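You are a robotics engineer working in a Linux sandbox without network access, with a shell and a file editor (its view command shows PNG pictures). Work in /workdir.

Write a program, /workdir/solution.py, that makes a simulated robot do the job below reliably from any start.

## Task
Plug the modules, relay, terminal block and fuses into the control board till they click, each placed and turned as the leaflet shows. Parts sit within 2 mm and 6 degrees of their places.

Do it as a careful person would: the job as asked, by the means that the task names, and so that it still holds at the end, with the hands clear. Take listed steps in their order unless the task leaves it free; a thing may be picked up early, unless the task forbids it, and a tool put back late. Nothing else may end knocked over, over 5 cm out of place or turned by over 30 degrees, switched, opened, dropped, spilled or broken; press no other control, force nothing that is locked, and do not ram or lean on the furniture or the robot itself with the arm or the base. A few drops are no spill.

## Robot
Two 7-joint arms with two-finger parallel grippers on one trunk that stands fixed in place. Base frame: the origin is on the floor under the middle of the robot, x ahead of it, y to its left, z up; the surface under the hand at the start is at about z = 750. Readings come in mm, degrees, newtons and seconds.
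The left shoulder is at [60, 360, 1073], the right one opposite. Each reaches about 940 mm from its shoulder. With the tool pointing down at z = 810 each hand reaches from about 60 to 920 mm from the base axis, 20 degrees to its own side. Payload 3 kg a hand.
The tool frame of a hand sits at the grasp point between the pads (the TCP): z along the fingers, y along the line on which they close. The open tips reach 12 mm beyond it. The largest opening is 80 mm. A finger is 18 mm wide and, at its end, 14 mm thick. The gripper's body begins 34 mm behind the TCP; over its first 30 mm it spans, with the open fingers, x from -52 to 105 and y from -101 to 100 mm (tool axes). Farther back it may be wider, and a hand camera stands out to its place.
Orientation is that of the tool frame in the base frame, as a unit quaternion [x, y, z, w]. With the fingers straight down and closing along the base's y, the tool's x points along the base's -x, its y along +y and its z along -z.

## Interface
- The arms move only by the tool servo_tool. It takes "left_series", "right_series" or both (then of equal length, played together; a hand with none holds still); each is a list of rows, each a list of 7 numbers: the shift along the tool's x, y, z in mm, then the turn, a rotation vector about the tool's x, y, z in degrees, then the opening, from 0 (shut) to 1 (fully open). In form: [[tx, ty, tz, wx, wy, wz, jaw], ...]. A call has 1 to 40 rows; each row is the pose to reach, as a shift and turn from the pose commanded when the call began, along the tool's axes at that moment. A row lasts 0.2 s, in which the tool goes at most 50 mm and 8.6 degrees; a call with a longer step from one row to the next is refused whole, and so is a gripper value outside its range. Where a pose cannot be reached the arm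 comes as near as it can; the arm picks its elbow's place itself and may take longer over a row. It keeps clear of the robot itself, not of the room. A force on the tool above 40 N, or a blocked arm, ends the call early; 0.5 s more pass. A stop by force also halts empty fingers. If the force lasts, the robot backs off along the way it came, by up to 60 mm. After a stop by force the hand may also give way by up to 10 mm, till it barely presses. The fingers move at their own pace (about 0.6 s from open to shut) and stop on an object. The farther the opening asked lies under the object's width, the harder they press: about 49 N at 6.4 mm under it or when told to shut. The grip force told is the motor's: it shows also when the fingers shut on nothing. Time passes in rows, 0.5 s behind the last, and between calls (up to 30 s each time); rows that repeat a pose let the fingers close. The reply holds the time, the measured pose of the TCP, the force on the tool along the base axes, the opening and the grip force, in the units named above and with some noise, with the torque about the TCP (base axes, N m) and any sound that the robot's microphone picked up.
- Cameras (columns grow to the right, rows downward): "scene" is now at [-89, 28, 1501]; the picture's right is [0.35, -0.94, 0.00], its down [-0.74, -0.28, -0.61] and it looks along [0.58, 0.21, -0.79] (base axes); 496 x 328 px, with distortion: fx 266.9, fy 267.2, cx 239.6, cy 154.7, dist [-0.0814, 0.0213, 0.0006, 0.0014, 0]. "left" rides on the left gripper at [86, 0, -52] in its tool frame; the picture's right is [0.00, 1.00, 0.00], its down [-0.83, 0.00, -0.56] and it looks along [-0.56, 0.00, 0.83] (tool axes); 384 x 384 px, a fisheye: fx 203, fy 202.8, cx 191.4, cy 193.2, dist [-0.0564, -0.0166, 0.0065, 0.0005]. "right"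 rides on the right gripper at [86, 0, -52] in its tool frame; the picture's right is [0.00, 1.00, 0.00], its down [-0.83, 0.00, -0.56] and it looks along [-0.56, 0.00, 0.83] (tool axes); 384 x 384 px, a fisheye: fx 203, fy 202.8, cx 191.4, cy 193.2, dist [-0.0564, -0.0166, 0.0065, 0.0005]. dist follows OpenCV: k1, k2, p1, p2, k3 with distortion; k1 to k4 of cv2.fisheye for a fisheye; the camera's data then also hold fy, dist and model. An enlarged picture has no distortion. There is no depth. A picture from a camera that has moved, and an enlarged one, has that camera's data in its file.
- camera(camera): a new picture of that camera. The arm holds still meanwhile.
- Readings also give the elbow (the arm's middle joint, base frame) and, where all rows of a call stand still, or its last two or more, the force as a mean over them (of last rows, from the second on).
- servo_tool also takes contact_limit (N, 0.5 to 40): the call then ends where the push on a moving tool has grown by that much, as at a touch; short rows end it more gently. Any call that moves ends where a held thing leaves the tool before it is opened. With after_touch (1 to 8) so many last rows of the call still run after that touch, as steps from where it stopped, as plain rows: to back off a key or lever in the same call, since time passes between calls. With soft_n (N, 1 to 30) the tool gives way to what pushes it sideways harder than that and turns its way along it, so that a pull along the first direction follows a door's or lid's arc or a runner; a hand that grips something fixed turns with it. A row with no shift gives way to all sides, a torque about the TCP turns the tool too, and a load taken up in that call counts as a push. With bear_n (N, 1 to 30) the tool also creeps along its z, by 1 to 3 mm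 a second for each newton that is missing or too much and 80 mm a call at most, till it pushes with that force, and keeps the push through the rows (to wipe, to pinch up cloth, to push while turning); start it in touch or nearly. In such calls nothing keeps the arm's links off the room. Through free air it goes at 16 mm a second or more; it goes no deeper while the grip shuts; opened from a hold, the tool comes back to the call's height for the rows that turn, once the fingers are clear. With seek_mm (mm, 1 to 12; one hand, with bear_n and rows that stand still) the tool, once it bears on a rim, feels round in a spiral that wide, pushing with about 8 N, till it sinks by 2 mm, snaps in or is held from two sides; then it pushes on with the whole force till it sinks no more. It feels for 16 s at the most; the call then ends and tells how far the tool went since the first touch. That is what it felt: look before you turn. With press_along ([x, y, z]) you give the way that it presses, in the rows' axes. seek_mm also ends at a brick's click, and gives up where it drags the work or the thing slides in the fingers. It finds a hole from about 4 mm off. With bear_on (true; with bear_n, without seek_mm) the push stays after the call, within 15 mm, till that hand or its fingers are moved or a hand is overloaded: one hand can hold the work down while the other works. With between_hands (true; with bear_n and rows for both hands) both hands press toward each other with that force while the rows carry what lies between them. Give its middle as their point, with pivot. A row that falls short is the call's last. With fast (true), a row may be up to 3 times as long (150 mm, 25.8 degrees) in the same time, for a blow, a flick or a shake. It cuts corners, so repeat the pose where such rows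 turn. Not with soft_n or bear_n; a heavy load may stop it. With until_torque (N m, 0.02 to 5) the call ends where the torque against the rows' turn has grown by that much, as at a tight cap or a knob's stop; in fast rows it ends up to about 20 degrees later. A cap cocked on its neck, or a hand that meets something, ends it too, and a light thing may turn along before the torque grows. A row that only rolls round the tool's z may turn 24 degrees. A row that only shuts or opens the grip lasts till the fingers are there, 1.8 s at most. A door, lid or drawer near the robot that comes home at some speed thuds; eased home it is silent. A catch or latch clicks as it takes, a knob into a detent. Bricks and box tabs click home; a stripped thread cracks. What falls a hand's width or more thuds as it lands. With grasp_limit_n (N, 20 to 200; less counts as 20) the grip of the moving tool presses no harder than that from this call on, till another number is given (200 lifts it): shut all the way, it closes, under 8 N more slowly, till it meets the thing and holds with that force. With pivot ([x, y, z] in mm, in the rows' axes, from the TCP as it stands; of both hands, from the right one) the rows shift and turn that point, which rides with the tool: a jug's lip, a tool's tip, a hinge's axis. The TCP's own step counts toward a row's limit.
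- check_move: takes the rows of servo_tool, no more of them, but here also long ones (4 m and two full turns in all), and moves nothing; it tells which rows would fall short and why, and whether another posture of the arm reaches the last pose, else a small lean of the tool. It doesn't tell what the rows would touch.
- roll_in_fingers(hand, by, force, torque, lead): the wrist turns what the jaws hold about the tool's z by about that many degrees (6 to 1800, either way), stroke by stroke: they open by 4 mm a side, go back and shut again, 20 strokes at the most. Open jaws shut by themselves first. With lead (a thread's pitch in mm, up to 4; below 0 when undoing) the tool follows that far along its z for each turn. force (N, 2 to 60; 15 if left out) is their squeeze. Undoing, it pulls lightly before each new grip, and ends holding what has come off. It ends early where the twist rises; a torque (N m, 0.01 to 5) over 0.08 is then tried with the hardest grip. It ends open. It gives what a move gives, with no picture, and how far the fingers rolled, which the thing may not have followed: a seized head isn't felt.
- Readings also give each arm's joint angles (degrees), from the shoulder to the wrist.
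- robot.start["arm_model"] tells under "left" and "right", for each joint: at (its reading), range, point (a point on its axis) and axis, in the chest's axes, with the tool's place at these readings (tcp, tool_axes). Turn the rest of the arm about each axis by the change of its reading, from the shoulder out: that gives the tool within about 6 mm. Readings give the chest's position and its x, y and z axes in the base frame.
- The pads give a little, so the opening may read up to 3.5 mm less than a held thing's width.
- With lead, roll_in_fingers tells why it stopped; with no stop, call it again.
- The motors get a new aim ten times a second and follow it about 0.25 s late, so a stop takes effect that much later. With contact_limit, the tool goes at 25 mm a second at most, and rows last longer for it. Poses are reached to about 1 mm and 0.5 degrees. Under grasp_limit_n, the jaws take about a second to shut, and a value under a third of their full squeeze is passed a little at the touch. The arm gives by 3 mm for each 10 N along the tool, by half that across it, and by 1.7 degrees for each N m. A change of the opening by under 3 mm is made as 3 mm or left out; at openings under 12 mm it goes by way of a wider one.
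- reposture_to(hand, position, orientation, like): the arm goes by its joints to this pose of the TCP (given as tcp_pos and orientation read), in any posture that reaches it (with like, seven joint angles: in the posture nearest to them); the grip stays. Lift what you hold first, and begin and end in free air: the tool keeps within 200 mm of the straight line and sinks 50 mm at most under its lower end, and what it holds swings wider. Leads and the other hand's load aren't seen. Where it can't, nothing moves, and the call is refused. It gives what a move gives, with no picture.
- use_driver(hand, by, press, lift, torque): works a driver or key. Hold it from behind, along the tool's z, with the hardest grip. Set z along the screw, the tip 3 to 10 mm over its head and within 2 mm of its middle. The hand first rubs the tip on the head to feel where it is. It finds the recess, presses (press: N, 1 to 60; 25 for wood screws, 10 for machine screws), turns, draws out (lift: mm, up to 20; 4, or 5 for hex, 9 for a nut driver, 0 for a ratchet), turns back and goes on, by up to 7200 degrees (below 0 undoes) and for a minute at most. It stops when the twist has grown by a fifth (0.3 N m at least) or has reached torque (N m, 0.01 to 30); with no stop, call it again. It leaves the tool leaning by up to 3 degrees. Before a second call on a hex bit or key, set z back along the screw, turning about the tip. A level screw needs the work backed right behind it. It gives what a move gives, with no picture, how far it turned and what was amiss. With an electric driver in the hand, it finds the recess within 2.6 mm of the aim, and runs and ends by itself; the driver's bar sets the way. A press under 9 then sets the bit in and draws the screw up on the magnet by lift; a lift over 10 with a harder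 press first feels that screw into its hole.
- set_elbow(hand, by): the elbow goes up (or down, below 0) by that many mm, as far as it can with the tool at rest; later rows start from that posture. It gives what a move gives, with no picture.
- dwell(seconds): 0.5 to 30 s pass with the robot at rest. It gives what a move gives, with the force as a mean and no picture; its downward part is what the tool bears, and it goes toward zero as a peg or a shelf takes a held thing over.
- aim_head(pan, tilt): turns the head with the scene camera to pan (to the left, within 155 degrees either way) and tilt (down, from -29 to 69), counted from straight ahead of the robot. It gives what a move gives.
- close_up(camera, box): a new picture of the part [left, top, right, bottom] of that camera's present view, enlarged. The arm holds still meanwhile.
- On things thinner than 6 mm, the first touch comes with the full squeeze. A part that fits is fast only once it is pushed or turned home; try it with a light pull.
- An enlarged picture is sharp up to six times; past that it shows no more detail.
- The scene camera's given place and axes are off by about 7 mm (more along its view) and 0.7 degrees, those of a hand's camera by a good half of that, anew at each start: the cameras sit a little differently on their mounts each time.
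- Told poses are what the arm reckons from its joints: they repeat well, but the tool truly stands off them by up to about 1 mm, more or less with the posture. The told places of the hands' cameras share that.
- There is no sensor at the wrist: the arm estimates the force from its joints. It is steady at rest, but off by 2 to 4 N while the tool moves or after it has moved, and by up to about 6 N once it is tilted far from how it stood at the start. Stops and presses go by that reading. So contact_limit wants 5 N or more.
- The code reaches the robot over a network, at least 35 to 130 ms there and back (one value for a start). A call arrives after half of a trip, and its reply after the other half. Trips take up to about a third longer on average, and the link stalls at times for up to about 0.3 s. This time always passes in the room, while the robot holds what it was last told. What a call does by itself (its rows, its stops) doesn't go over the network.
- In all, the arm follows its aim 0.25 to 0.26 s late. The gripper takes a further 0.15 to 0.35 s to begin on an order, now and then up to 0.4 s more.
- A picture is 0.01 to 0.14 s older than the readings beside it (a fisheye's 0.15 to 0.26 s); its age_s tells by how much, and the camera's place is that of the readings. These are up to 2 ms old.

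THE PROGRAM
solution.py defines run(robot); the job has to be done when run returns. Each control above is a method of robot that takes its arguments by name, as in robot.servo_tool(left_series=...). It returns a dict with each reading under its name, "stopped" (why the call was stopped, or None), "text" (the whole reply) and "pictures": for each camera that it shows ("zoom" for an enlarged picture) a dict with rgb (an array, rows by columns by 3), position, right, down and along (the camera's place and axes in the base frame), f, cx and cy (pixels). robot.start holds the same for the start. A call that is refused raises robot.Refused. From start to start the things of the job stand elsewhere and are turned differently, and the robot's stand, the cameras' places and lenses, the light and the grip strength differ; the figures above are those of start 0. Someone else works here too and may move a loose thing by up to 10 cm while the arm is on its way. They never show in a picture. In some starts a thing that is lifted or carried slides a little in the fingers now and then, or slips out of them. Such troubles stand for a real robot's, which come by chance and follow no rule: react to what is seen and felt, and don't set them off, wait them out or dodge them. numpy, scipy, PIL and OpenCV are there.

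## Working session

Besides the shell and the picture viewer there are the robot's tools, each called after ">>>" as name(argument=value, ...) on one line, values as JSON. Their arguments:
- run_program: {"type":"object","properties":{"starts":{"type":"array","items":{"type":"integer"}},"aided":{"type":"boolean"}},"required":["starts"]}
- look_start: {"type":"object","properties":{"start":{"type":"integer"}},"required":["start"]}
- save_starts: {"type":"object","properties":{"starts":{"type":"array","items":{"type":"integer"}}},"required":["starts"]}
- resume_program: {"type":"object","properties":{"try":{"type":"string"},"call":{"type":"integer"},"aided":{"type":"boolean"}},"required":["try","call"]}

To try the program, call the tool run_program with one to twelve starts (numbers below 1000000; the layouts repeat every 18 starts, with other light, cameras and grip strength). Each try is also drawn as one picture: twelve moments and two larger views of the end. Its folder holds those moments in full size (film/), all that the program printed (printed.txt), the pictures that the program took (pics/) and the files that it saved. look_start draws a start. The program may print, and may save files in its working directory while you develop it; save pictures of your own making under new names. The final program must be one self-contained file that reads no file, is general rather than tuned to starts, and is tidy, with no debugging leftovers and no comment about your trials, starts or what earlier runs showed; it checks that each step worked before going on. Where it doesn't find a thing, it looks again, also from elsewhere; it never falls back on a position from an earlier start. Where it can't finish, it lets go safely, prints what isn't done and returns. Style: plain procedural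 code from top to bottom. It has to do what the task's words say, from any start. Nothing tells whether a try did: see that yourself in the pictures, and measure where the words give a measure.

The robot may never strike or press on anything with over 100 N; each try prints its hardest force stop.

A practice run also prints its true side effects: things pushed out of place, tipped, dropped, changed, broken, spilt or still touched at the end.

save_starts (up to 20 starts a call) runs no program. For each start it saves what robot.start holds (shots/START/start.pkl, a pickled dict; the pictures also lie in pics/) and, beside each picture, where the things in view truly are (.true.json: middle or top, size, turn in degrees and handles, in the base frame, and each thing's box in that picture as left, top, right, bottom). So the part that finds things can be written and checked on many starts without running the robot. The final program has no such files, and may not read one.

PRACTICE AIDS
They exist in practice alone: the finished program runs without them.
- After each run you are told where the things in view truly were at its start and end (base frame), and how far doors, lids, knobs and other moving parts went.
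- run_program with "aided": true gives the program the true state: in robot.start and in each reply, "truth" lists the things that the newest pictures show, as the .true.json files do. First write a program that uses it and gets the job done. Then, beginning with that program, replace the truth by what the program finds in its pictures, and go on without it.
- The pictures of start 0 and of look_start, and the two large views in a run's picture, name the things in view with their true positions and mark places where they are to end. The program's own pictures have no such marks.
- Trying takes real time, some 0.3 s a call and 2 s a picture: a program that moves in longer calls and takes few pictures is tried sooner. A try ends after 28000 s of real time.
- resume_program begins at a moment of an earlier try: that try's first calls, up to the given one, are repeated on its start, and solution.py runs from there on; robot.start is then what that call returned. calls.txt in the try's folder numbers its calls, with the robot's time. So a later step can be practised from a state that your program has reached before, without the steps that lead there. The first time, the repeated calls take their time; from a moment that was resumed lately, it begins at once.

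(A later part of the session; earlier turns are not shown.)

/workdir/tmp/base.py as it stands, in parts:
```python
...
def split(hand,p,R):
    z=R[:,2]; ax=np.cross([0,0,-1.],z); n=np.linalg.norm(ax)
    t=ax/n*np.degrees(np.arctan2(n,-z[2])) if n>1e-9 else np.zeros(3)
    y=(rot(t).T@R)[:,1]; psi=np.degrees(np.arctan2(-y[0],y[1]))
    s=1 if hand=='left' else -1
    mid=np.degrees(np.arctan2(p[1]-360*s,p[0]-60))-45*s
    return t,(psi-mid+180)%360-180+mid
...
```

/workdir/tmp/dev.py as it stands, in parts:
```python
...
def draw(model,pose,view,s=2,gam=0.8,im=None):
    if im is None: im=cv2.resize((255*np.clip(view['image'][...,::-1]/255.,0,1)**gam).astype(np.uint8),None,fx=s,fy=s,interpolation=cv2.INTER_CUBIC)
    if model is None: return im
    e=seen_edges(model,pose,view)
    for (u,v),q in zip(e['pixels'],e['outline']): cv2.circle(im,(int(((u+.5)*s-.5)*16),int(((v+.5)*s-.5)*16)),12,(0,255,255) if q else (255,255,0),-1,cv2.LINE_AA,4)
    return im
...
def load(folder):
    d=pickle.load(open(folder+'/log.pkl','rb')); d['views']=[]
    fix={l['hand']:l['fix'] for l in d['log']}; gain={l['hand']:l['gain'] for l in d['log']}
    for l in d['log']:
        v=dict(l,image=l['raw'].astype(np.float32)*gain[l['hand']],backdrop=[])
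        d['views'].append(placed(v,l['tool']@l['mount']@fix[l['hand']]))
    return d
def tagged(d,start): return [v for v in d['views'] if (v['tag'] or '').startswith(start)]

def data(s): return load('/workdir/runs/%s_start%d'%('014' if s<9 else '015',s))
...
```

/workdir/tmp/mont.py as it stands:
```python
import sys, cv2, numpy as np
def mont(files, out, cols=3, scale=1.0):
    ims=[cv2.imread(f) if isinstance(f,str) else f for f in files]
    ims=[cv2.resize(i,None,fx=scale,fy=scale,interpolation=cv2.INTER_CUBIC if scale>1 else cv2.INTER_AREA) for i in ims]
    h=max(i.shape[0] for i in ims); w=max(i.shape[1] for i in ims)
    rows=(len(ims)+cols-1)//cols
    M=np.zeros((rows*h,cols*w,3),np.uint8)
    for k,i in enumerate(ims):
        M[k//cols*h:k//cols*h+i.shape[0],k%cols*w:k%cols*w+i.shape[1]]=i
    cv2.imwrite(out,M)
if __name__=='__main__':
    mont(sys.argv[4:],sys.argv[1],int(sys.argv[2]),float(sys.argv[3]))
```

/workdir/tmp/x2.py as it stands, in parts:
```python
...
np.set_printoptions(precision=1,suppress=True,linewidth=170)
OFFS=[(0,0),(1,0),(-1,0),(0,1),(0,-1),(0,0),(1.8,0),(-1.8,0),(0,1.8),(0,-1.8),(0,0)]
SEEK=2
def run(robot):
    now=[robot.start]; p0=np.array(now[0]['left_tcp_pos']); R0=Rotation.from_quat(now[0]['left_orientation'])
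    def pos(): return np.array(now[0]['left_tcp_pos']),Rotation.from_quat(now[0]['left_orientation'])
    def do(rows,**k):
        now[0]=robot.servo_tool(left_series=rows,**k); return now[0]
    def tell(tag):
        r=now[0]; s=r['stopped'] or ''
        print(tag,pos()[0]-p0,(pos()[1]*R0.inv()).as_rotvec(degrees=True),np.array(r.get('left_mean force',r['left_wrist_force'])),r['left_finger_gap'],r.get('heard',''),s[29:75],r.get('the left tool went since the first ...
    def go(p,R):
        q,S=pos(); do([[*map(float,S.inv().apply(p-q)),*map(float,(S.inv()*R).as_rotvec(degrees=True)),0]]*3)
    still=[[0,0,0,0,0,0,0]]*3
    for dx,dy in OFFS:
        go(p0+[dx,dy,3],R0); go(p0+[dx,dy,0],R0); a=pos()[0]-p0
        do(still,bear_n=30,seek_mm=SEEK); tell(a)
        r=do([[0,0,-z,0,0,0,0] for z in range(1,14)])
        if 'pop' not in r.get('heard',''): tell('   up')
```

>>> resume_program(try="017_start12", call=163)

```text
start 12: the program ran to its end; ended at 366 s after 44 calls; force stops 0; side effects: mb driver y is still touched; picture: runs/019_start12/film.png
truly, at the start (base frame, mm): purple driver module middle [487.0, 494.0, 759.0], turned 27.0 degrees; purple driver module middle [401.0, 87.0, 759.0], turned 121.0 degrees; purple driver module middle [432.0, 513.0, 759.0], turned 32.0 degrees; green driver module middle [337.0, 135.0, 759.0], turned -56.0 degrees; processor module middle [386.0, 214.0, 760.0], turned 38.0 degrees; red blade fuse middle [452.0, 67.0, 754.0], turned -148.0 degrees; blue blade fuse middle [406.0, 371.0, 754.0], turned 84.0 degrees; orange relay middle [569.0, 165.0, 760.0], turned -175.0 degrees; terminal block middle [404.0, 266.0, 758.0], turned -138.0 degrees; glue bottle cap middle [470.0, -120.0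, 901.0], turned -90.0 degrees; parts holder middle [487.0, 140.0, 759.0], turned -90.0 degrees; glue bottle middle [470.0, -120.0, 821.0], turned -90.0 degrees; control board leaflet middle [730.0, 328.0, 885.0], turned -79.0 degrees
truly, at the end (base frame, mm): purple driver module middle [487.0, 494.0, 759.0], turned 27.0 degrees; purple driver module middle [528.0, 387.0, 795.0], turned -91.0 degrees; purple driver module middle [432.0, 513.0, 759.0], turned 32.0 degrees; green driver module middle [337.0, 135.0, 759.0], turned -56.0 degrees; processor module middle [475.0, 377.0, 781.0], turned -90.0 degrees; red blade fuse middle [452.0, 67.0, 754.0], turned -148.0 degrees; blue blade fuse middle [406.0, 371.0, 754.0], turned 84.0 degrees; orange relay middle [569.0, 165.0, 760.0], turned -175.0 degrees; terminal block middle [404.0, 266.0, 758.0], turned -138.0 degrees; control board leaflet middle [730.0, 328.0, 885.0], turned -79.0 degrees; parts holder middle [487.0, 140.0, 759.0], turned -90.0 degrees; glue bottle cap middle [470.0, -120.0, 901.0], turned -90.0 degrees; glue bottle middle [470.0, -120.0, 821.0], turned -90.0 degrees
[-0.7 -0.1  0.5] [ 0.3  0.1 -7.3] [-1.5 -0.2  0.5] [-0.9  0.9  8.6] 10.4 snap  it sank and bears again, or is held from two  [0.7, 0.2, -5.5] 230
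[0.7 0.5 0.3] [ 0.2 -0.2 -7.6] [-0.7 -0.9  0.6] [1.1 1.3 7.8] 10.4 snap  it sank and bears again, or is held from two  [-1.0, 0.0, -5.7] 243
[-1.  -0.3 -0.1] [ 0.1  0.  -7.9] [-0.5 -0.6  1. ] [1.6 0.4 7.1] 10.4 snap  it sank and bears again, or is held from two  [0.8, 0.1, -5.5] 256
[ 0.2  1.  -0.2] [ 0.2 -0.1 -8.1] [ 0.2 -0.7  0.5] [-1.1  0.2  7.8] 10.4 snap  it sank and bears again, or is held from two  [-0.2, -0.2, -5.3] 268
[-0.5 -1.  -0.4] [ 0.3 -0.3 -8.6] [ 0.1 -0.6  0.1] [-1.4 -0.2  8.4] 10.4 snap  it sank and bears again, or is held from two  [-0.1, 0.0, -5.5] 280
[ 0.4  0.6 -0.2] [ 0.1 -0.2 -6. ] [-0.  -0.2 -0.3] [1.6 1.9 5.9] 10.4   [-0.2, -0.1, -2.6] 302
   up [-2.2  1.1  2.9] [-0.   0.2 -0.2] [ 2.3  1.1 -3. ] 10.4    306
[ 1.9 -0.7  0.2] [ 0.2 -0.3 -8.9] [-0.1 -0.8 -0.1] [-1.   0.5  8.2] 10.4 snap  it sank and bears again, or is held from two  [-2.2, 0.7, -6.4] 315
[-1.8  0.2  0. ] [ 0.3 -0.4 -9.1] [-0. -1. -0.] [-0.3 -0.6  8.3] 10.4 snap  it sank and bears again, or is held from two  [1.9, -0.5, -6.0] 326
[0.3 1.8 0. ] [-0.4  3.4 -9.4] [-0.  -0.9 -0. ] [-0.1  0.8  6.8] 10.4   it sank and bears again, or is held from two  [-1.0, 1.4, -6.3] 335
   up [0.1 3.8 3.1] [-0.  -0.9 -0. ] [ 0.8  2.  -1.2] 10.4    338
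[-0.6 -1.6  0. ] [ 0.8 -0.1 -9.5] [-0.5 -0.5  0.3] [0.7 2.  7.8] 10.4 snap  it sank and bears again, or is held from two  [0.5, 0.3, -5.4] 351
[0.3 0.3 0.4] [ 0.4 -0.1 -9.8] [-0.  -0.8 -0.2] [ 1.  -0.3  7.6] 10.4 snap  it sank and bears again, or is held from two  [0.2, 0.1, -5.3] 363
```

>>> resume_program(try="017_start12", call=863)

```text
start 12: the program ran to its end; ended at 1429 s after 44 calls; force stops 3, the hardest at 46 N; side effects: none; picture: runs/020_start12/film.png
truly, at the start (base frame, mm): purple driver module middle [487.0, 494.0, 759.0], turned 27.0 degrees; purple driver module middle [401.0, 87.0, 759.0], turned 121.0 degrees; purple driver module middle [432.0, 513.0, 759.0], turned 32.0 degrees; green driver module middle [337.0, 135.0, 759.0], turned -56.0 degrees; processor module middle [386.0, 214.0, 760.0], turned 38.0 degrees; red blade fuse middle [452.0, 67.0, 754.0], turned -148.0 degrees; blue blade fuse middle [406.0, 371.0, 754.0], turned 84.0 degrees; orange relay middle [569.0, 165.0, 760.0], turned -175.0 degrees; terminal block middle [404.0, 266.0, 758.0], turned -138.0 degrees; glue bottle cap middle [470.0, -120.0, 901.0], turned -90.0 degrees; parts holder middle [487.0, 140.0, 759.0], turned -90.0 degrees; glue bottle middle [470.0, -120.0, 821.0], turned -90.0 degrees; control board leaflet middle [730.0, 328.0, 885.0], turned -79.0 degrees
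truly, at the end (base frame, mm): purple driver module middle [387.0, 184.0, 759.0], turned 78.0 degrees; purple driver module middle [527.0, 387.0, 783.0], turned -90.0 degrees; purple driver module middle [527.0, 349.0, 783.0], turned -90.0 degrees; green driver module middle [527.0, 273.0, 783.0], turned -90.0 degrees; processor module middle [475.0, 377.0, 781.0], turned -90.0 degrees; red blade fuse middle [452.0, 67.0, 754.0], turned -148.0 degrees; blue blade fuse middle [406.0, 371.0, 754.0], turned 84.0 degrees; orange relay middle [412.0, 244.0, 760.0], turned 85.0 degrees; terminal block middle [404.0, 274.0, 758.0], turned -137.0 degrees; parts holder middle [500.0, 141.0, 759.0], turned -91.0 degrees; control board leaflet middle [730.0, 328.0, 885.0], turned -79.0 degrees; glue bottle cap middle [470.0, -120.0, 901.0], turned -90.0 degrees; glue bottle middle [470.0, -120.0, 821.0], turned -90.0 degrees
[ 0.2 -0.1 -0.1] [ -4.9   0.7 -15.4] [ 0.2 -0.4  0.6] [-0.2  0.1  6.5] 0.0   [-5.2, 0.9, -0.1] 1194
   up [-5.8 -1.8 -5. ] [ 0.2 -0.4 -0.5] [0.5 0.6 0.3] 0.0    1197
[1.6 0.5 0.3] [ -4.4   1.1 -15.4] [ 0.2 -0.   0.5] [-0.1  0.9  6.4] 0.0   [-6.1, 0.8, -0.1] 1218
   up [-6.2 -0.9 -5. ] [-0.1  0.2  1.1] [ 1.   1.4 -1.9] 0.0    1221
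[-1.1 -0.1  0.3] [ -1.8   1.8 -15.7] [-0.2  0.5  0.8] [-0.8 -0.4  6.3] 0.0   the force on the tool passed its limit at 40  [-1.2, 2.0, 0.0] 1237
   up [-2.4  2.  -2.6] [-0.2  0.4  0.8] [ 1.3  0.7 -2.6] 0.0    1240
[-0.1  1.1  0.1] [ -4.1  -1.1 -15.6] [-0.1 -0.2 -0.4] [-0.4  1.3  6. ] 0.3   [-4.4, -2.0, 0.0] 1260
   up [-3.9  1.4 -4.9] [-0.1 -0.2  0.6] [ 0.8  0.4 -0.5] 0.0    1264
[ 0. -1.  0.] [ -3.5   0.  -15.5] [-0.3 -0.2  0.8] [-0.8  0.3  6.5] 0.3   [-4.1, 1.6, 0.0] 1284
   up [-3.3  2.7 -4.8] [-0.3 -0.2  1.3] [ 0.3  0.1 -1.5] 0.0    1287
[0.6 0.5 0.1] [ -2.1   2.  -15.6] [0.1 0.1 1.6] [-0.8  1.1  6.1] 0.9   [-3.0, 1.5, 0.0] 1308
   up [-1.3  3.2 -4.2] [0.1 0.1 1.1] [-0.2  1.6 -2.4] 0.0    1311
[ 2.2  0.1 -0.1] [ -1.6  -6.  -15.5] [ 0.1 -0.6  0.3] [0.  0.6 5.8] 0.3   [-4.2, -5.9, -0.1] 1331
   up [-2.7 -7.9 -5.4] [-0.2 -0.2  1.1] [ 0.4  0.6 -2.1] 0.0    1334
[-2.3  0.4  0.7] [ -6.   -0.9 -15.5] [-0.2 -0.   2.1] [-0.6  1.2  5.9] 0.0   [-4.8, -0.3, -0.1] 1355
   up [-4.7  0.  -5. ] [-0.  -0.   1.3] [ 1.   0.5 -0.4] 0.0    1358
[0.5 1.4 0.1] [ -4.1   1.7 -15.5] [-0.4  0.2  0.1] [-0.1  0.9  6. ] 0.3   [-4.9, 0.0, 0.0] 1378
   up [-4.2  4.2 -4.9] [-0.3  0.3  1.3] [ 0.4  1.6 -0.7] 0.0    1382
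[ 1.  -2.1  0.7] [ -1.8  -3.  -15.3] [ 0.2 -0.5 -1. ] [0.1 1.2 5.9] 0.0   [-2.6, -1.7, 0.0] 1402
   up [-4.  -2.8 -5.1] [-0.   0.   0.1] [-1.5  0.8 -2. ] 0.0    1405
[ 0.3  0.6 -0.1] [ -4.5  -1.5 -15.6] [-0.1 -0.1 -0.6] [-0.4  0.9  6.1] 0.3   [-4.7, -1.9, -0.1] 1426
   up [-5.1  0.  -5.8] [-0.1 -0.1  0.3] [ 1.2  1.6 -3. ] 0.0    1429
```

```bash
cd /workdir && cp tmp/sol_017.py solution.py && cat > tmp/a1.py <<'E'
exec(open('/workdir/tmp/dev.py').read())
d=data(3); L=tagged(d,'leaflet')
ims=[draw(None,None,L[0],2)]
d=load('/workdir/runs/017_start12'); V=d['views']
for i,t in enumerate(d['txt']):
    if 'stopped in' in t[3] or 'left the tool' in t[3]: print(i,t[0],t[1],{k:v for k,v in t[2].items() if k=='contact_limit'},[l[:170] for l in t[3].split('\n') if 'stop' in l or 'heard' in l])
idx=[i for i,v in enumerate(V) if 'fuse' in (v['tag'] or '') and v['hand']=='left' and v['gap']<20 and 'dist' not in v]
print(idx)
ims+= [draw(None,None,V[idx[1]],2)]
mont(ims,'/workdir/tmp/a.png',2)
E
python3 tmp/a1.py
```

```text
16 0 processor reposture_to {} ['stopped (left hand): the held thing left the tool; the commanded pose is now the measured one']
136 1 purple driver servo_tool {'contact_limit': 6} ["stopped in row 2 (left hand): the force on the tool changed by as much as was asked; the commanded pose now lies on the row's line, as far along as the tool got"]
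184 2 purple driver servo_tool {'contact_limit': 8} ['stops so far: 1', 'stopped in row 1 (left hand): the arm was blocked; the commanded pose is now the measured one']
199 2 purple driver servo_tool {'contact_limit': 6} ['stops so far: 1', "stopped in row 2 (left hand): the force on the tool changed by as much as was asked; the commanded pose now lies on the row's line, as far along as the tool got"]
266 3 purple driver servo_tool {'contact_limit': 6} ['stops so far: 1', "stopped in row 2 (left hand): the force on the tool changed by as much as was asked; the commanded pose now lies on the row's line, as far along as the tool got"]
288 3 purple driver reposture_to {} ['stops so far: 1', 'stopped (left hand): the held thing left the tool; the commanded pose is now the measured one']
300 3 purple driver servo_tool {'contact_limit': 8} ['stops so far: 1', "stopped in row 2 (right hand): the force on the tool changed by as much as was asked; the commanded pose now lies on the row's line, as far along as the tool got"]
311 3 purple driver servo_tool {'contact_limit': 8} ['stops so far: 1', "stopped in row 2 (right hand): the force on the tool changed by as much as was asked; the commanded pose now lies on the row's line, as far along as the tool got"]
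403 3 purple driver servo_tool {'contact_limit': 6} ['stops so far: 1', "stopped in row 2 (left hand): the force on the tool changed by as much as was asked; the commanded pose now lies on the row's line, as far along as the tool got"]
608 5 relay servo_tool {'contact_limit': 6} ['stops so far: 1', "stopped in row 2 (left hand): the force on the tool changed by as much as was asked; the commanded pose now lies on the row's line, as far along as the tool got"]
805 5 relay servo_tool {} ['stops so far: 2, the hardest at 40 N', 'stopped in row 3 (left hand): the force on the tool passed its limit at 40 N (the readings are from after the stop); the commanded pose is now the measured one']
976 7 red fuse servo_tool {'contact_limit': 6} ['stops so far: 2, the hardest at 40 N', "stopped in row 3 (right hand): the force on the tool changed by as much as was asked; the commanded pose now lies on the row's line, as far along as the tool got"]
997 7 red fuse servo_tool {'contact_limit': 6} ['stops so far: 2, the hardest at 40 N', "stopped in row 2 (right hand): the force on the tool changed by as much as was asked; the commanded pose now lies on the row's line, as far along as the tool got"]
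1013 7 red fuse servo_tool {'contact_limit': 6} ['stops so far: 2, the hardest at 40 N', "stopped in row 3 (right hand): the force on the tool changed by as much as was asked; the commanded pose now lies on the row's line, as far along as the tool got"]
1028 7 red fuse servo_tool {'contact_limit': 8} ['stops so far: 2, the hardest at 40 N', "stopped in row 2 (right hand): the force on the tool changed by as much as was asked; the commanded pose now lies on the row's line, as far along as the tool got"]
1047 7 red fuse reposture_to {} ['stops so far: 2, the hardest at 40 N', 'stopped (right hand): the held thing left the tool; the commanded pose is now the measured one']
[263, 265, 268, 269, 273, 277, 278, 279, 280, 281, 282, 283, 284, 293, 294, 295, 296, 297, 298, 299, 300]
```

View /workdir/tmp/a.png

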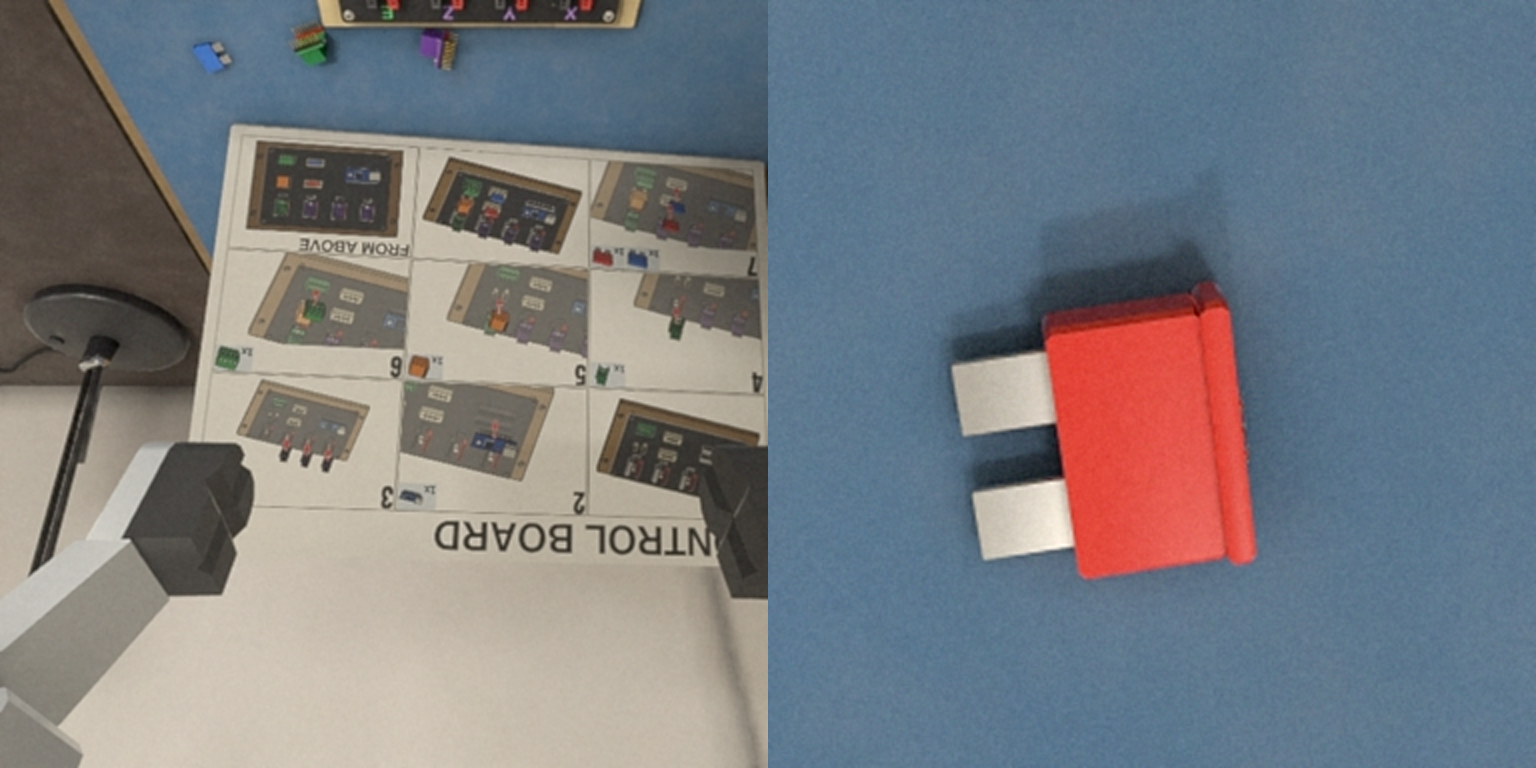

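```bash
cd /workdir && cat > tmp/a1.py <<'E'
exec(open('/workdir/tmp/dev.py').read())
ims=[]
d=data(3); L=tagged(d,'leaflet')[0]
im=L['raw'][70:122,120:205][::-1,::-1,::-1]; ims.append(cv2.resize(im,None,fx=6,fy=6,interpolation=cv2.INTER_CUBIC))
import pickle
d7=pickle.load(open('runs/007_start8/log.pkl','rb')); d7=d7['log'] if isinstance(d7,dict) else d7
print([(i,l.get('tag')) for i,l in enumerate(d7)])
d=load('/workdir/runs/017_start12'); V=d['views']
for i in (263,265,268,269,273): ims.append(draw(None,None,V[i],1))
mont(ims,'/workdir/tmp/a.png',3)
E
python3 tmp/a1.py
```

```text
[(0, 'board'), (1, 'board'), (2, 'board'), (3, 'board'), (4, 'board'), (5, 'board'), (6, 'board'), (7, 'board'), (8, 'sock0'), (9, 'sock1'), (10, 'sock2'), (11, 'sock3'), (12, 'sock4'), (13, 'sock0'), (14, 'sock1'), (15, 'sock2'), (16, 'sock3'), (17, 'sock4'), (18, 'sock0'), (19, 'sock1'), (20, 'sock2'), (21, 'sock3'), (22, 'sock4'), (23, 'finger'), (24, 'finger'), (25, 'finger'), (26, 'finger'), (27, 'finger'), (28, 'finger'), (29, 'leaf'), (30, 'leaf'), (31, 'leaf'), (32, 'leaf')]
```

View /workdir/tmp/a.png

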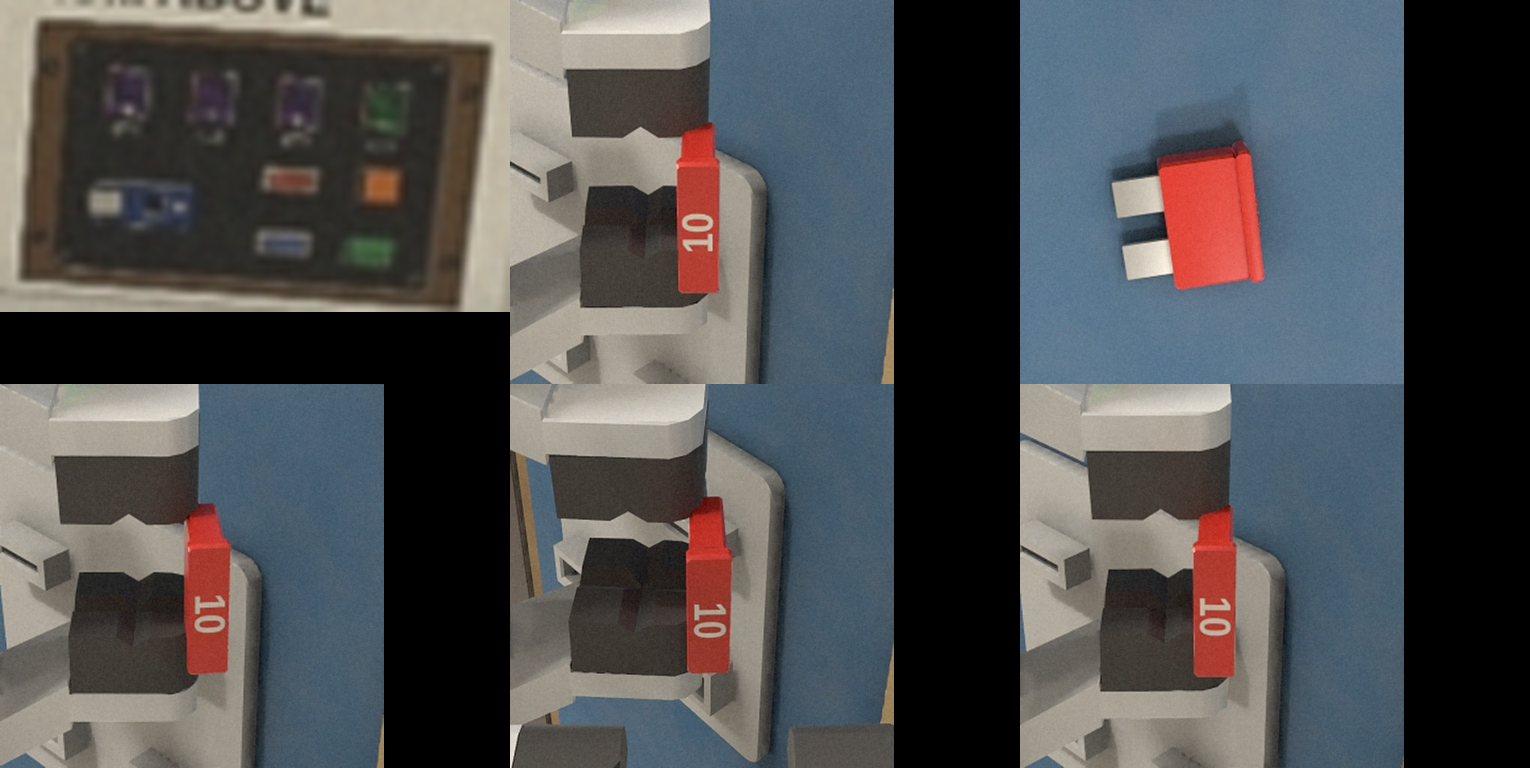

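```bash
cd /workdir && cat > tmp/a1.py <<'E'
exec(open('/workdir/tmp/dev.py').read())
d7=pickle.load(open('runs/007_start8/log.pkl','rb')); d7=d7['log'] if isinstance(d7,dict) else d7
mont([np.ascontiguousarray(d7[i]['pic']['rgb'][::-1,::-1,::-1]) for i in (29,30,31,32)],'/workdir/tmp/a.png',4)
E
python3 tmp/a1.py
```

```text
(no output)
```

View /workdir/tmp/a.png

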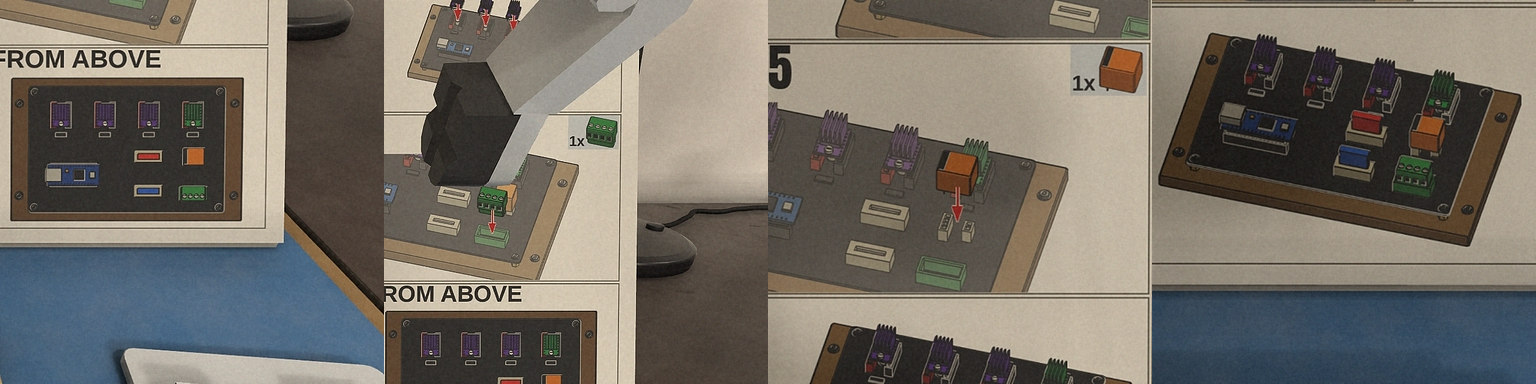

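```bash
cd /workdir && python3 - <<'E'
s=open('tmp/x2.py').read()
s=s.replace("OFFS=[(0,0),(1,0),(-1,0),(0,1),(0,-1),(0,0),(1.8,0),(-1.8,0),(0,1.8),(0,-1.8),(0,0)]",
"A=dict(bear_n=30,soft_n=2);B=dict(bear_n=30);C=dict(bear_n=30,seek_mm=1)\nOFFS=[(0,0,A),(.4,0,A),(-.4,0,A),(0,0,B),(1,0,C),(-1,0,C),(0,1,C),(0,-1,C),(0,0,C),(1.6,0,C)]")
s=s.replace("for dx,dy in OFFS","for dx,dy,k in OFFS").replace("do(still,bear_n=30,seek_mm=SEEK); tell(a)","do(still*(1 if 'seek_mm' in k else 4),**k); tell(str(list(k)[1:])+str(a)); do(still); tell('    rest')")
open('solution.py','w').write(s)
E
```

```text
(no output)
```

>>> resume_program(try="017_start12", call=163)

```text
start 12: the program ran to its end; ended at 371 s after 50 calls; force stops 2, the hardest at 40 N; side effects: mb driver y is still touched; picture: runs/021_start12/film.png
truly, at the start (base frame, mm): purple driver module middle [487.0, 494.0, 759.0], turned 27.0 degrees; purple driver module middle [401.0, 87.0, 759.0], turned 121.0 degrees; purple driver module middle [432.0, 513.0, 759.0], turned 32.0 degrees; green driver module middle [337.0, 135.0, 759.0], turned -56.0 degrees; processor module middle [386.0, 214.0, 760.0], turned 38.0 degrees; red blade fuse middle [452.0, 67.0, 754.0], turned -148.0 degrees; blue blade fuse middle [406.0, 371.0, 754.0], turned 84.0 degrees; orange relay middle [569.0, 165.0, 760.0], turned -175.0 degrees; terminal block middle [404.0, 266.0, 758.0], turned -138.0 degrees; glue bottle cap middle [470.0, -120.0, 901.0], turned -90.0 degrees; parts holder middle [487.0, 140.0, 759.0], turned -90.0 degrees; glue bottle middle [470.0, -120.0, 821.0], turned -90.0 degrees; control board leaflet middle [730.0, 328.0, 885.0], turned -79.0 degrees
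truly, at the end (base frame, mm): purple driver module middle [487.0, 494.0, 759.0], turned 27.0 degrees; purple driver module middle [532.0, 388.0, 797.0], turned -90.0 degrees; purple driver module middle [432.0, 513.0, 759.0], turned 32.0 degrees; green driver module middle [337.0, 135.0, 759.0], turned -56.0 degrees; processor module middle [475.0, 377.0, 781.0], turned -90.0 degrees; red blade fuse middle [452.0, 67.0, 754.0], turned -148.0 degrees; blue blade fuse middle [406.0, 371.0, 754.0], turned 84.0 degrees; orange relay middle [569.0, 165.0, 760.0], turned -175.0 degrees; terminal block middle [404.0, 266.0, 758.0], turned -138.0 degrees; control board leaflet middle [730.0, 328.0, 885.0], turned -79.0 degrees; parts holder middle [487.0, 140.0, 759.0], turned -90.0 degrees; glue bottle cap middle [470.0, -120.0, 901.0], turned -90.0 degrees; glue bottle middle [470.0, -120.0, 821.0], turned -90.0 degrees
['soft_n'][-0.7 -0.1  0.5] [ 0.1  0.1 -7.9] [-2.1 -2.   0.8] [-0.5  0.7 23.6] 10.4 snap   225
    rest [ 0.1  0.1 -7.9] [-2.1 -2.   0.8] [ 3.4 -0.3 28.1] 10.4    226
   up [-0.2  0.2 -7.8] [-2.2 -1.8  0.8] [11.9 -0.3 -2.9] 10.4    229
['soft_n'][ 0.4 -0.8 -0.3] [-2.9 -0.7 -5. ] [ 0.2 -1.8 -0.2] [-2.5  1.5 25.2] 10.4    235
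    rest [-3.4 -0.7 -5.5] [ 0.2 -1.8 -0.2] [-1.8  0.7 26.3] 10.4    236
   up [-3.9 -0.5 -5.3] [ 0.2 -0.9 -0.1] [ 6.7 -0.3 -3.3] 10.4    239
['soft_n'][-0.7 -0.7 -0.2] [-1.6 -0.5 -5.3] [ 0.9 -3.  -0.5] [-1.5  1.  24.6] 10.4    244
    rest [-1.7 -0.5 -5.3] [ 0.9 -3.  -0.5] [-2.3  1.9 29.3] 10.4    246
   up [-4.  -0.5 -6. ] [ 1.1 -2.1 -0.6] [ 4.7  5.  -0.4] 10.4    249
[][-0.3  0.   0.1] [-0.8 -0.2 -4.8] [-0.  -0.6 -0.1] [-9.9  0.5 26.1] 10.4    254
    rest [-0.8 -0.2 -4.8] [-0.  -0.6 -0. ] [-11.9   0.8  31.3] 10.4    255
   up [-0.5 -0.3 -4.7] [-0.1  0.  -0.1] [ 1.2  0.7 -1.2] 10.4    258
['seek_mm'][0.7 0.2 0.2] [ 1.  -0.1 -4.4] [ 0.1  0.1 -0.3] [-2.8 -0.3  6.2] 10.4   [0.3, 0.0, 0.0] 278
    rest [ 1.  -0.1 -4.4] [ 0.1  0.1 -0.3] [-2.1  0.9  5.2] 10.4    279
   up [ 1.8 -0.1  6.4] [0.1 0.1 0.1] [ 0.8  1.4 -0.9] 10.4    283
['seek_mm'][-0.7 -0.3 -0.1] [-0.9  0.1 -4.9] [-0.5  0.   0.1] [1.4 1.4 2.3] 10.4   the force on the tool passed its limit at 40   286
    rest [-1.   0.  -4.9] [-0.5  0.   0.1] [ 2.8  2.5 -2.1] 10.4    287
   up [-0.8 -0.2  7.9] [-0.5  0.   0.1] [ 1.5  0.5 -1.4] 10.4    291
['seek_mm'][ 0.   0.8 -0.4] [ 0.1  0.1 -4.5] [ 0.1  0.1 -0. ] [0.6 0.5 1. ] 10.4   the force on the tool passed its limit at 40   294
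    rest [ 0.   0.1 -4.5] [ 0.1  0.1 -0. ] [ 1.2 -0.2 -2.3] 10.4    295
   up [0.3 0.1 7.7] [ 0.1  0.1 -0. ] [ 0.9  0.5 -2.7] 10.4    298
['seek_mm'][ 0.  -1.  -0.4] [ 0.3 -0.5 -4.7] [-0.  -0.2 -0.6] [-1.6  4.5  6. ] 10.4   [0.4, 0.0, 0.1] 318
    rest [ 0.3 -0.5 -4.8] [-0.  -0.2 -0.6] [-5.2  5.8  8. ] 10.4    320
   up [ 1.7 -1.9  5.5] [-0.  -0.2 -0.1] [ 0.6  0.4 -1.6] 10.4    323
['seek_mm'][ 0.3  0.1 -0.4] [-0.3 -0.4 -5. ] [ 0.1 -0.3  1.1] [-2.  -0.8  5.9] 10.4   [-0.6, -0.2, -0.2] 343
    rest [-0.3 -0.4 -5. ] [ 0.1 -0.3  1.1] [2.3 3.5 3.9] 10.4    344
   up [-1.6 -0.9  5. ] [-0.  -0.2  0.1] [ 1.1  0.9 -3.5] 10.4    347
['seek_mm'][1.3 0.  0.7] [ 1.5  0.  -4.5] [-0.2  0.1  0.7] [-1.5 -0.1  6.5] 10.4   [0.5, 0.1, 0.1] 367
    rest [ 1.6  0.  -4.5] [-0.2  0.1  0.7] [-7.3 -2.8  9.3] 10.4    368
   up [3.6 1.1 4.9] [ 0.  -0.   0.3] [ 1.   1.3 -1.1] 10.1    371
```

```bash
cd /workdir && cp tmp/sol_017.py solution.py && cat tmp/q7.py | head -30; python3 tmp/q4.py 2>&1 | cut -c1-260
```

```text
exec(open('/workdir/tmp/off.py').read())
def job(a):
    s,i=a; world(s); part=site['loose'][i]; out=[s,part['name'],carry(inverse(site['mat']),middle_of(part)).round()]
    k=[n for n,_,_ in STEPS].index(part['name'])
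    for full in(0,1):
        site['plugged']=[dict(name=n,model=MODELS[n],pose=seat_of(j)) for j,(n,_,_) in enumerate(STEPS[:k*full])]
        t=time.time(); out+=[tell(part,plan_pick(part,seat_of(k))),'%.0fs'%(time.time()-t)]
    return out
with Pool(2) as p:
    for o in p.map(job,[(0,6),(1,1),(7,5),(10,5),(11,0),(11,6)],1): print(*o)
0 pr:lp pu:rg(100,-110,80|-0) pu:lm>140,-125 rg(100,-110,80|-0) pu:lm>140,-125 rg(100,-110,80|0) gr:rg(100,-110,80|-0) re:rg(100,-110,80|90) te:rm>140,-125 rg(100,-110,80|-0) re:rg(100,-110,80|90) bl:rm>140,-125 rg(100,-110,80|90) 6s
1 pr:lp pu:rg(100,-110,80|-0) pu:lm>140,-125 rg(100,-110,80|-0) pu:lm>140,-125 rg(100,-110,80|-0) gr:lm>140,-125 rg(100,-110,80|-0) re:rg(100,-110,80|90) te:lm>140,-125 rg(100,-110,80|0) re:lm>140,-125 rg(100,-110,80|90) bl:lm>140,-125 rm>140,-125 rm>140,-125 
2 pr:lp pu:lm>140,-145 rg(100,-110,80|-0) pu:lm>140,-145 rg(100,-110,80|-0) pu:lm>140,-145 rg(100,-110,80|0) gr:rg(100,-110,80|0) re:rm>140,-125 rg(100,-110,80|90) te:rm>140,-125 rg(100,-110,80|-0) re:lm>140,-125 rg(100,-110,80|90) bl:rm>140,-125 rg(100,-110,8
3 pr:lp pu:rg(100,-110,80|0) pu:lm>220,-125 rg(100,-110,80|-0) pu:lm>220,-125 rg(100,-110,80|-0) gr:lm>220,-125 rg(100,-110,80|-0) re:rg(100,-110,80|90) te:lm>200,-145 rg(100,-110,80|-0) re:rg(100,-110,80|90) bl:lm>180,-145 rg(100,-110,80|90) 4s
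4 pr:lp pu:rg(100,-110,80|0) pu:rg(100,-110,80|0) pu:lm>140,-125 rg(100,-110,80|-0) gr:rg(100,-110,80|-0) re:rm>140,-125 rm>140,-125 rm>140,-125  te:rm>140,-125 rg(100,-110,80|-0) re:rg(100,-110,80|90) bl:rg(100,-110,80|-90) 5s
5 pr:lp pu:rg(100,-110,80|-0) pu:rg(100,-110,80|0) pu:lm>140,-125 rg(100,-110,80|0) gr:lm>140,-125 rg(100,-110,80|0) re:rg(100,-110,80|90) te:rg(100,-110,80|-0) re:lm>140,-125 rg(100,-110,80|90) bl:rm>140,-125 rg(100,-110,80|90) 3s
6 pr:lp pu:rg(100,-110,80|-0) pu:lm>140,-125 rg(100,-110,80|-0) pu:lm>140,-125 rg(100,-110,80|-0) gr:rm>140,-125 rg(100,-110,80|0) re:rm>140,-125 rg(100,-110,80|90) te:rg(100,-110,80|-0) re:rm>140,-125 rg(100,-110,80|90) bl:lm>140,-125 rg(100,-110,80|90) 6s
7 pr:lp pu:lm>140,-145 rg(100,-110,80|-0) pu:lm>140,-145 rg(100,-110,80|-0) pu:lm>140,-145 rg(100,-110,80|0) gr:rg(100,-110,80|0) re:rg(100,-110,80|90) te:rm>140,-125 rg(100,-110,80|0) re:NO bl:rm>140,-125 rg(100,-110,80|90) 7s
8 pr:lp pu:rg(100,-110,80|0) pu:rm>100,-105 rg(100,-110,80|0) pu:lm>100,-105 rg(100,-110,80|-0) gr:rg(100,-110,80|0) re:rm>140,-125 rg(100,-110,80|90) te:rm>140,-125 rg(100,-110,80|0) re:rg(100,-110,80|90) bl:rm>140,-125 rg(100,-110,80|90) 5s
9 pr:lp pu:rg(100,-110,80|-0) pu:lm>120,-105 rg(100,-110,80|0) pu:lm>120,-105 rg(100,-110,80|-0) gr:rg(100,-110,80|-0) re:rm>120,-105 rg(100,-110,80|90) te:rm>120,-105 rg(100,-110,80|-0) re:rg(100,-110,80|90) bl:lm>140,-125 rg(100,-110,80|-90) 5s
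10 pr:lp pu:rg(100,-110,80|0) pu:lm>180,-145 rg(100,-110,80|0) pu:lm>180,-145 rg(100,-110,80|-0) gr:lm>180,-145 rg(100,-110,80|0) re:rm>180,-145 rg(100,-110,80|90) te:rm>180,-145 rg(100,-110,80|-0) re:lm>180,-145 rg(100,-110,80|-90) bl:rg(100,-110,80|90) 7s
11 pr:lp pu:rm>160,-125 rg(100,-110,80|-0) pu:lm>160,-125 rg(100,-110,80|0) pu:lm>160,-125 rg(100,-110,80|-0) gr:rg(100,-110,80|-0) re:rg(100,-110,80|90) te:rg(100,-110,80|0) re:rg(100,-110,80|-90) bl:NO 8s
12 pr:lp pu:rg(100,-110,80|0) pu:lm>140,-125 rg(100,-110,80|-0) pu:lm>140,-125 rg(100,-110,80|-0) gr:rg(100,-110,80|0) re:rg(100,-110,80|90) te:rm>140,-125 rg(100,-110,80|0) re:rg(100,-110,80|90) bl:lm>140,-125 rg(100,-110,80|90) 4s
13 pr:lp pu:rg(100,-110,80|0) pu:lm>120,-125 rg(100,-110,80|-0) pu:lm>120,-125 rg(100,-110,80|0) gr:rg(100,-110,80|0) re:rg(100,-110,80|90) te:rm>140,-125 rg(100,-110,80|0) re:rg(100,-110,80|90) bl:lm>140,-125 rg(100,-110,80|90) 6s
14 pr:lp pu:rm>140,-125 rg(100,-110,80|-180) pu:lm>140,-125 rg(100,-110,80|0) pu:lm>140,-125 rg(100,-110,80|-0) gr:lm>140,-125 rg(100,-110,80|0) re:rg(100,-110,80|90) te:rg(100,-110,80|0) re:rg(100,-110,80|90) bl:lm>140,-125 rg(100,-110,80|-90) 5s
15 pr:rm>220,-105 lp pu:rg(100,-110,80|-0) pu:lm>140,-125 rg(100,-110,80|-180) pu:lm>220,-105 rg(100,-110,80|-0) gr:lm>220,-105 rg(100,-110,80|-0) re:rg(100,-110,80|90) te:rm>140,-125 rg(100,-110,80|-0) re:rm>140,-125 rg(100,-110,80|90) bl:rm>140,-125 rg(100,-
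16 pr:lp pu:lm>120,-125 rg(100,-110,80|0) pu:rg(100,-110,80|-0) pu:rg(100,-110,80|-0) gr:rg(100,-110,80|-0) re:rg(100,-110,80|90) te:lm>140,-125 rg(100,-110,80|0) re:lm>140,-125 rg(100,-110,80|90) bl:rg(100,-110,80|90) 4s
17 pr:lp pu:rg(100,-110,80|-0) pu:lm>120,-125 rg(100,-110,80|-0) pu:lm>120,-125 rg(100,-110,80|-0) gr:lm>120,-125 rg(100,-110,80|0) re:rm>120,-125 rg(100,-110,80|90) te:lm>120,-125 rg(100,-110,80|0) re:rg(100,-110,80|90) bl:lm>140,-125 rg(100,-110,80|-90) 6s
```

```bash
cd /workdir && cat > tmp/a1.py <<'E'
exec(open('/workdir/tmp/dev.py').read())
ims=[]
for s,tags in ((11,('whole0','part0 blue','part1 blue')),(7,('whole1','part0 red','part1 red'))):
    d=data(s)
    for t in tags:
        v=tagged(d,t); ims.append(draw(None,None,v[0],1))
mont(ims,'/workdir/tmp/a.png',3)
E
python3 tmp/a1.py
```

```text
(no output)
```

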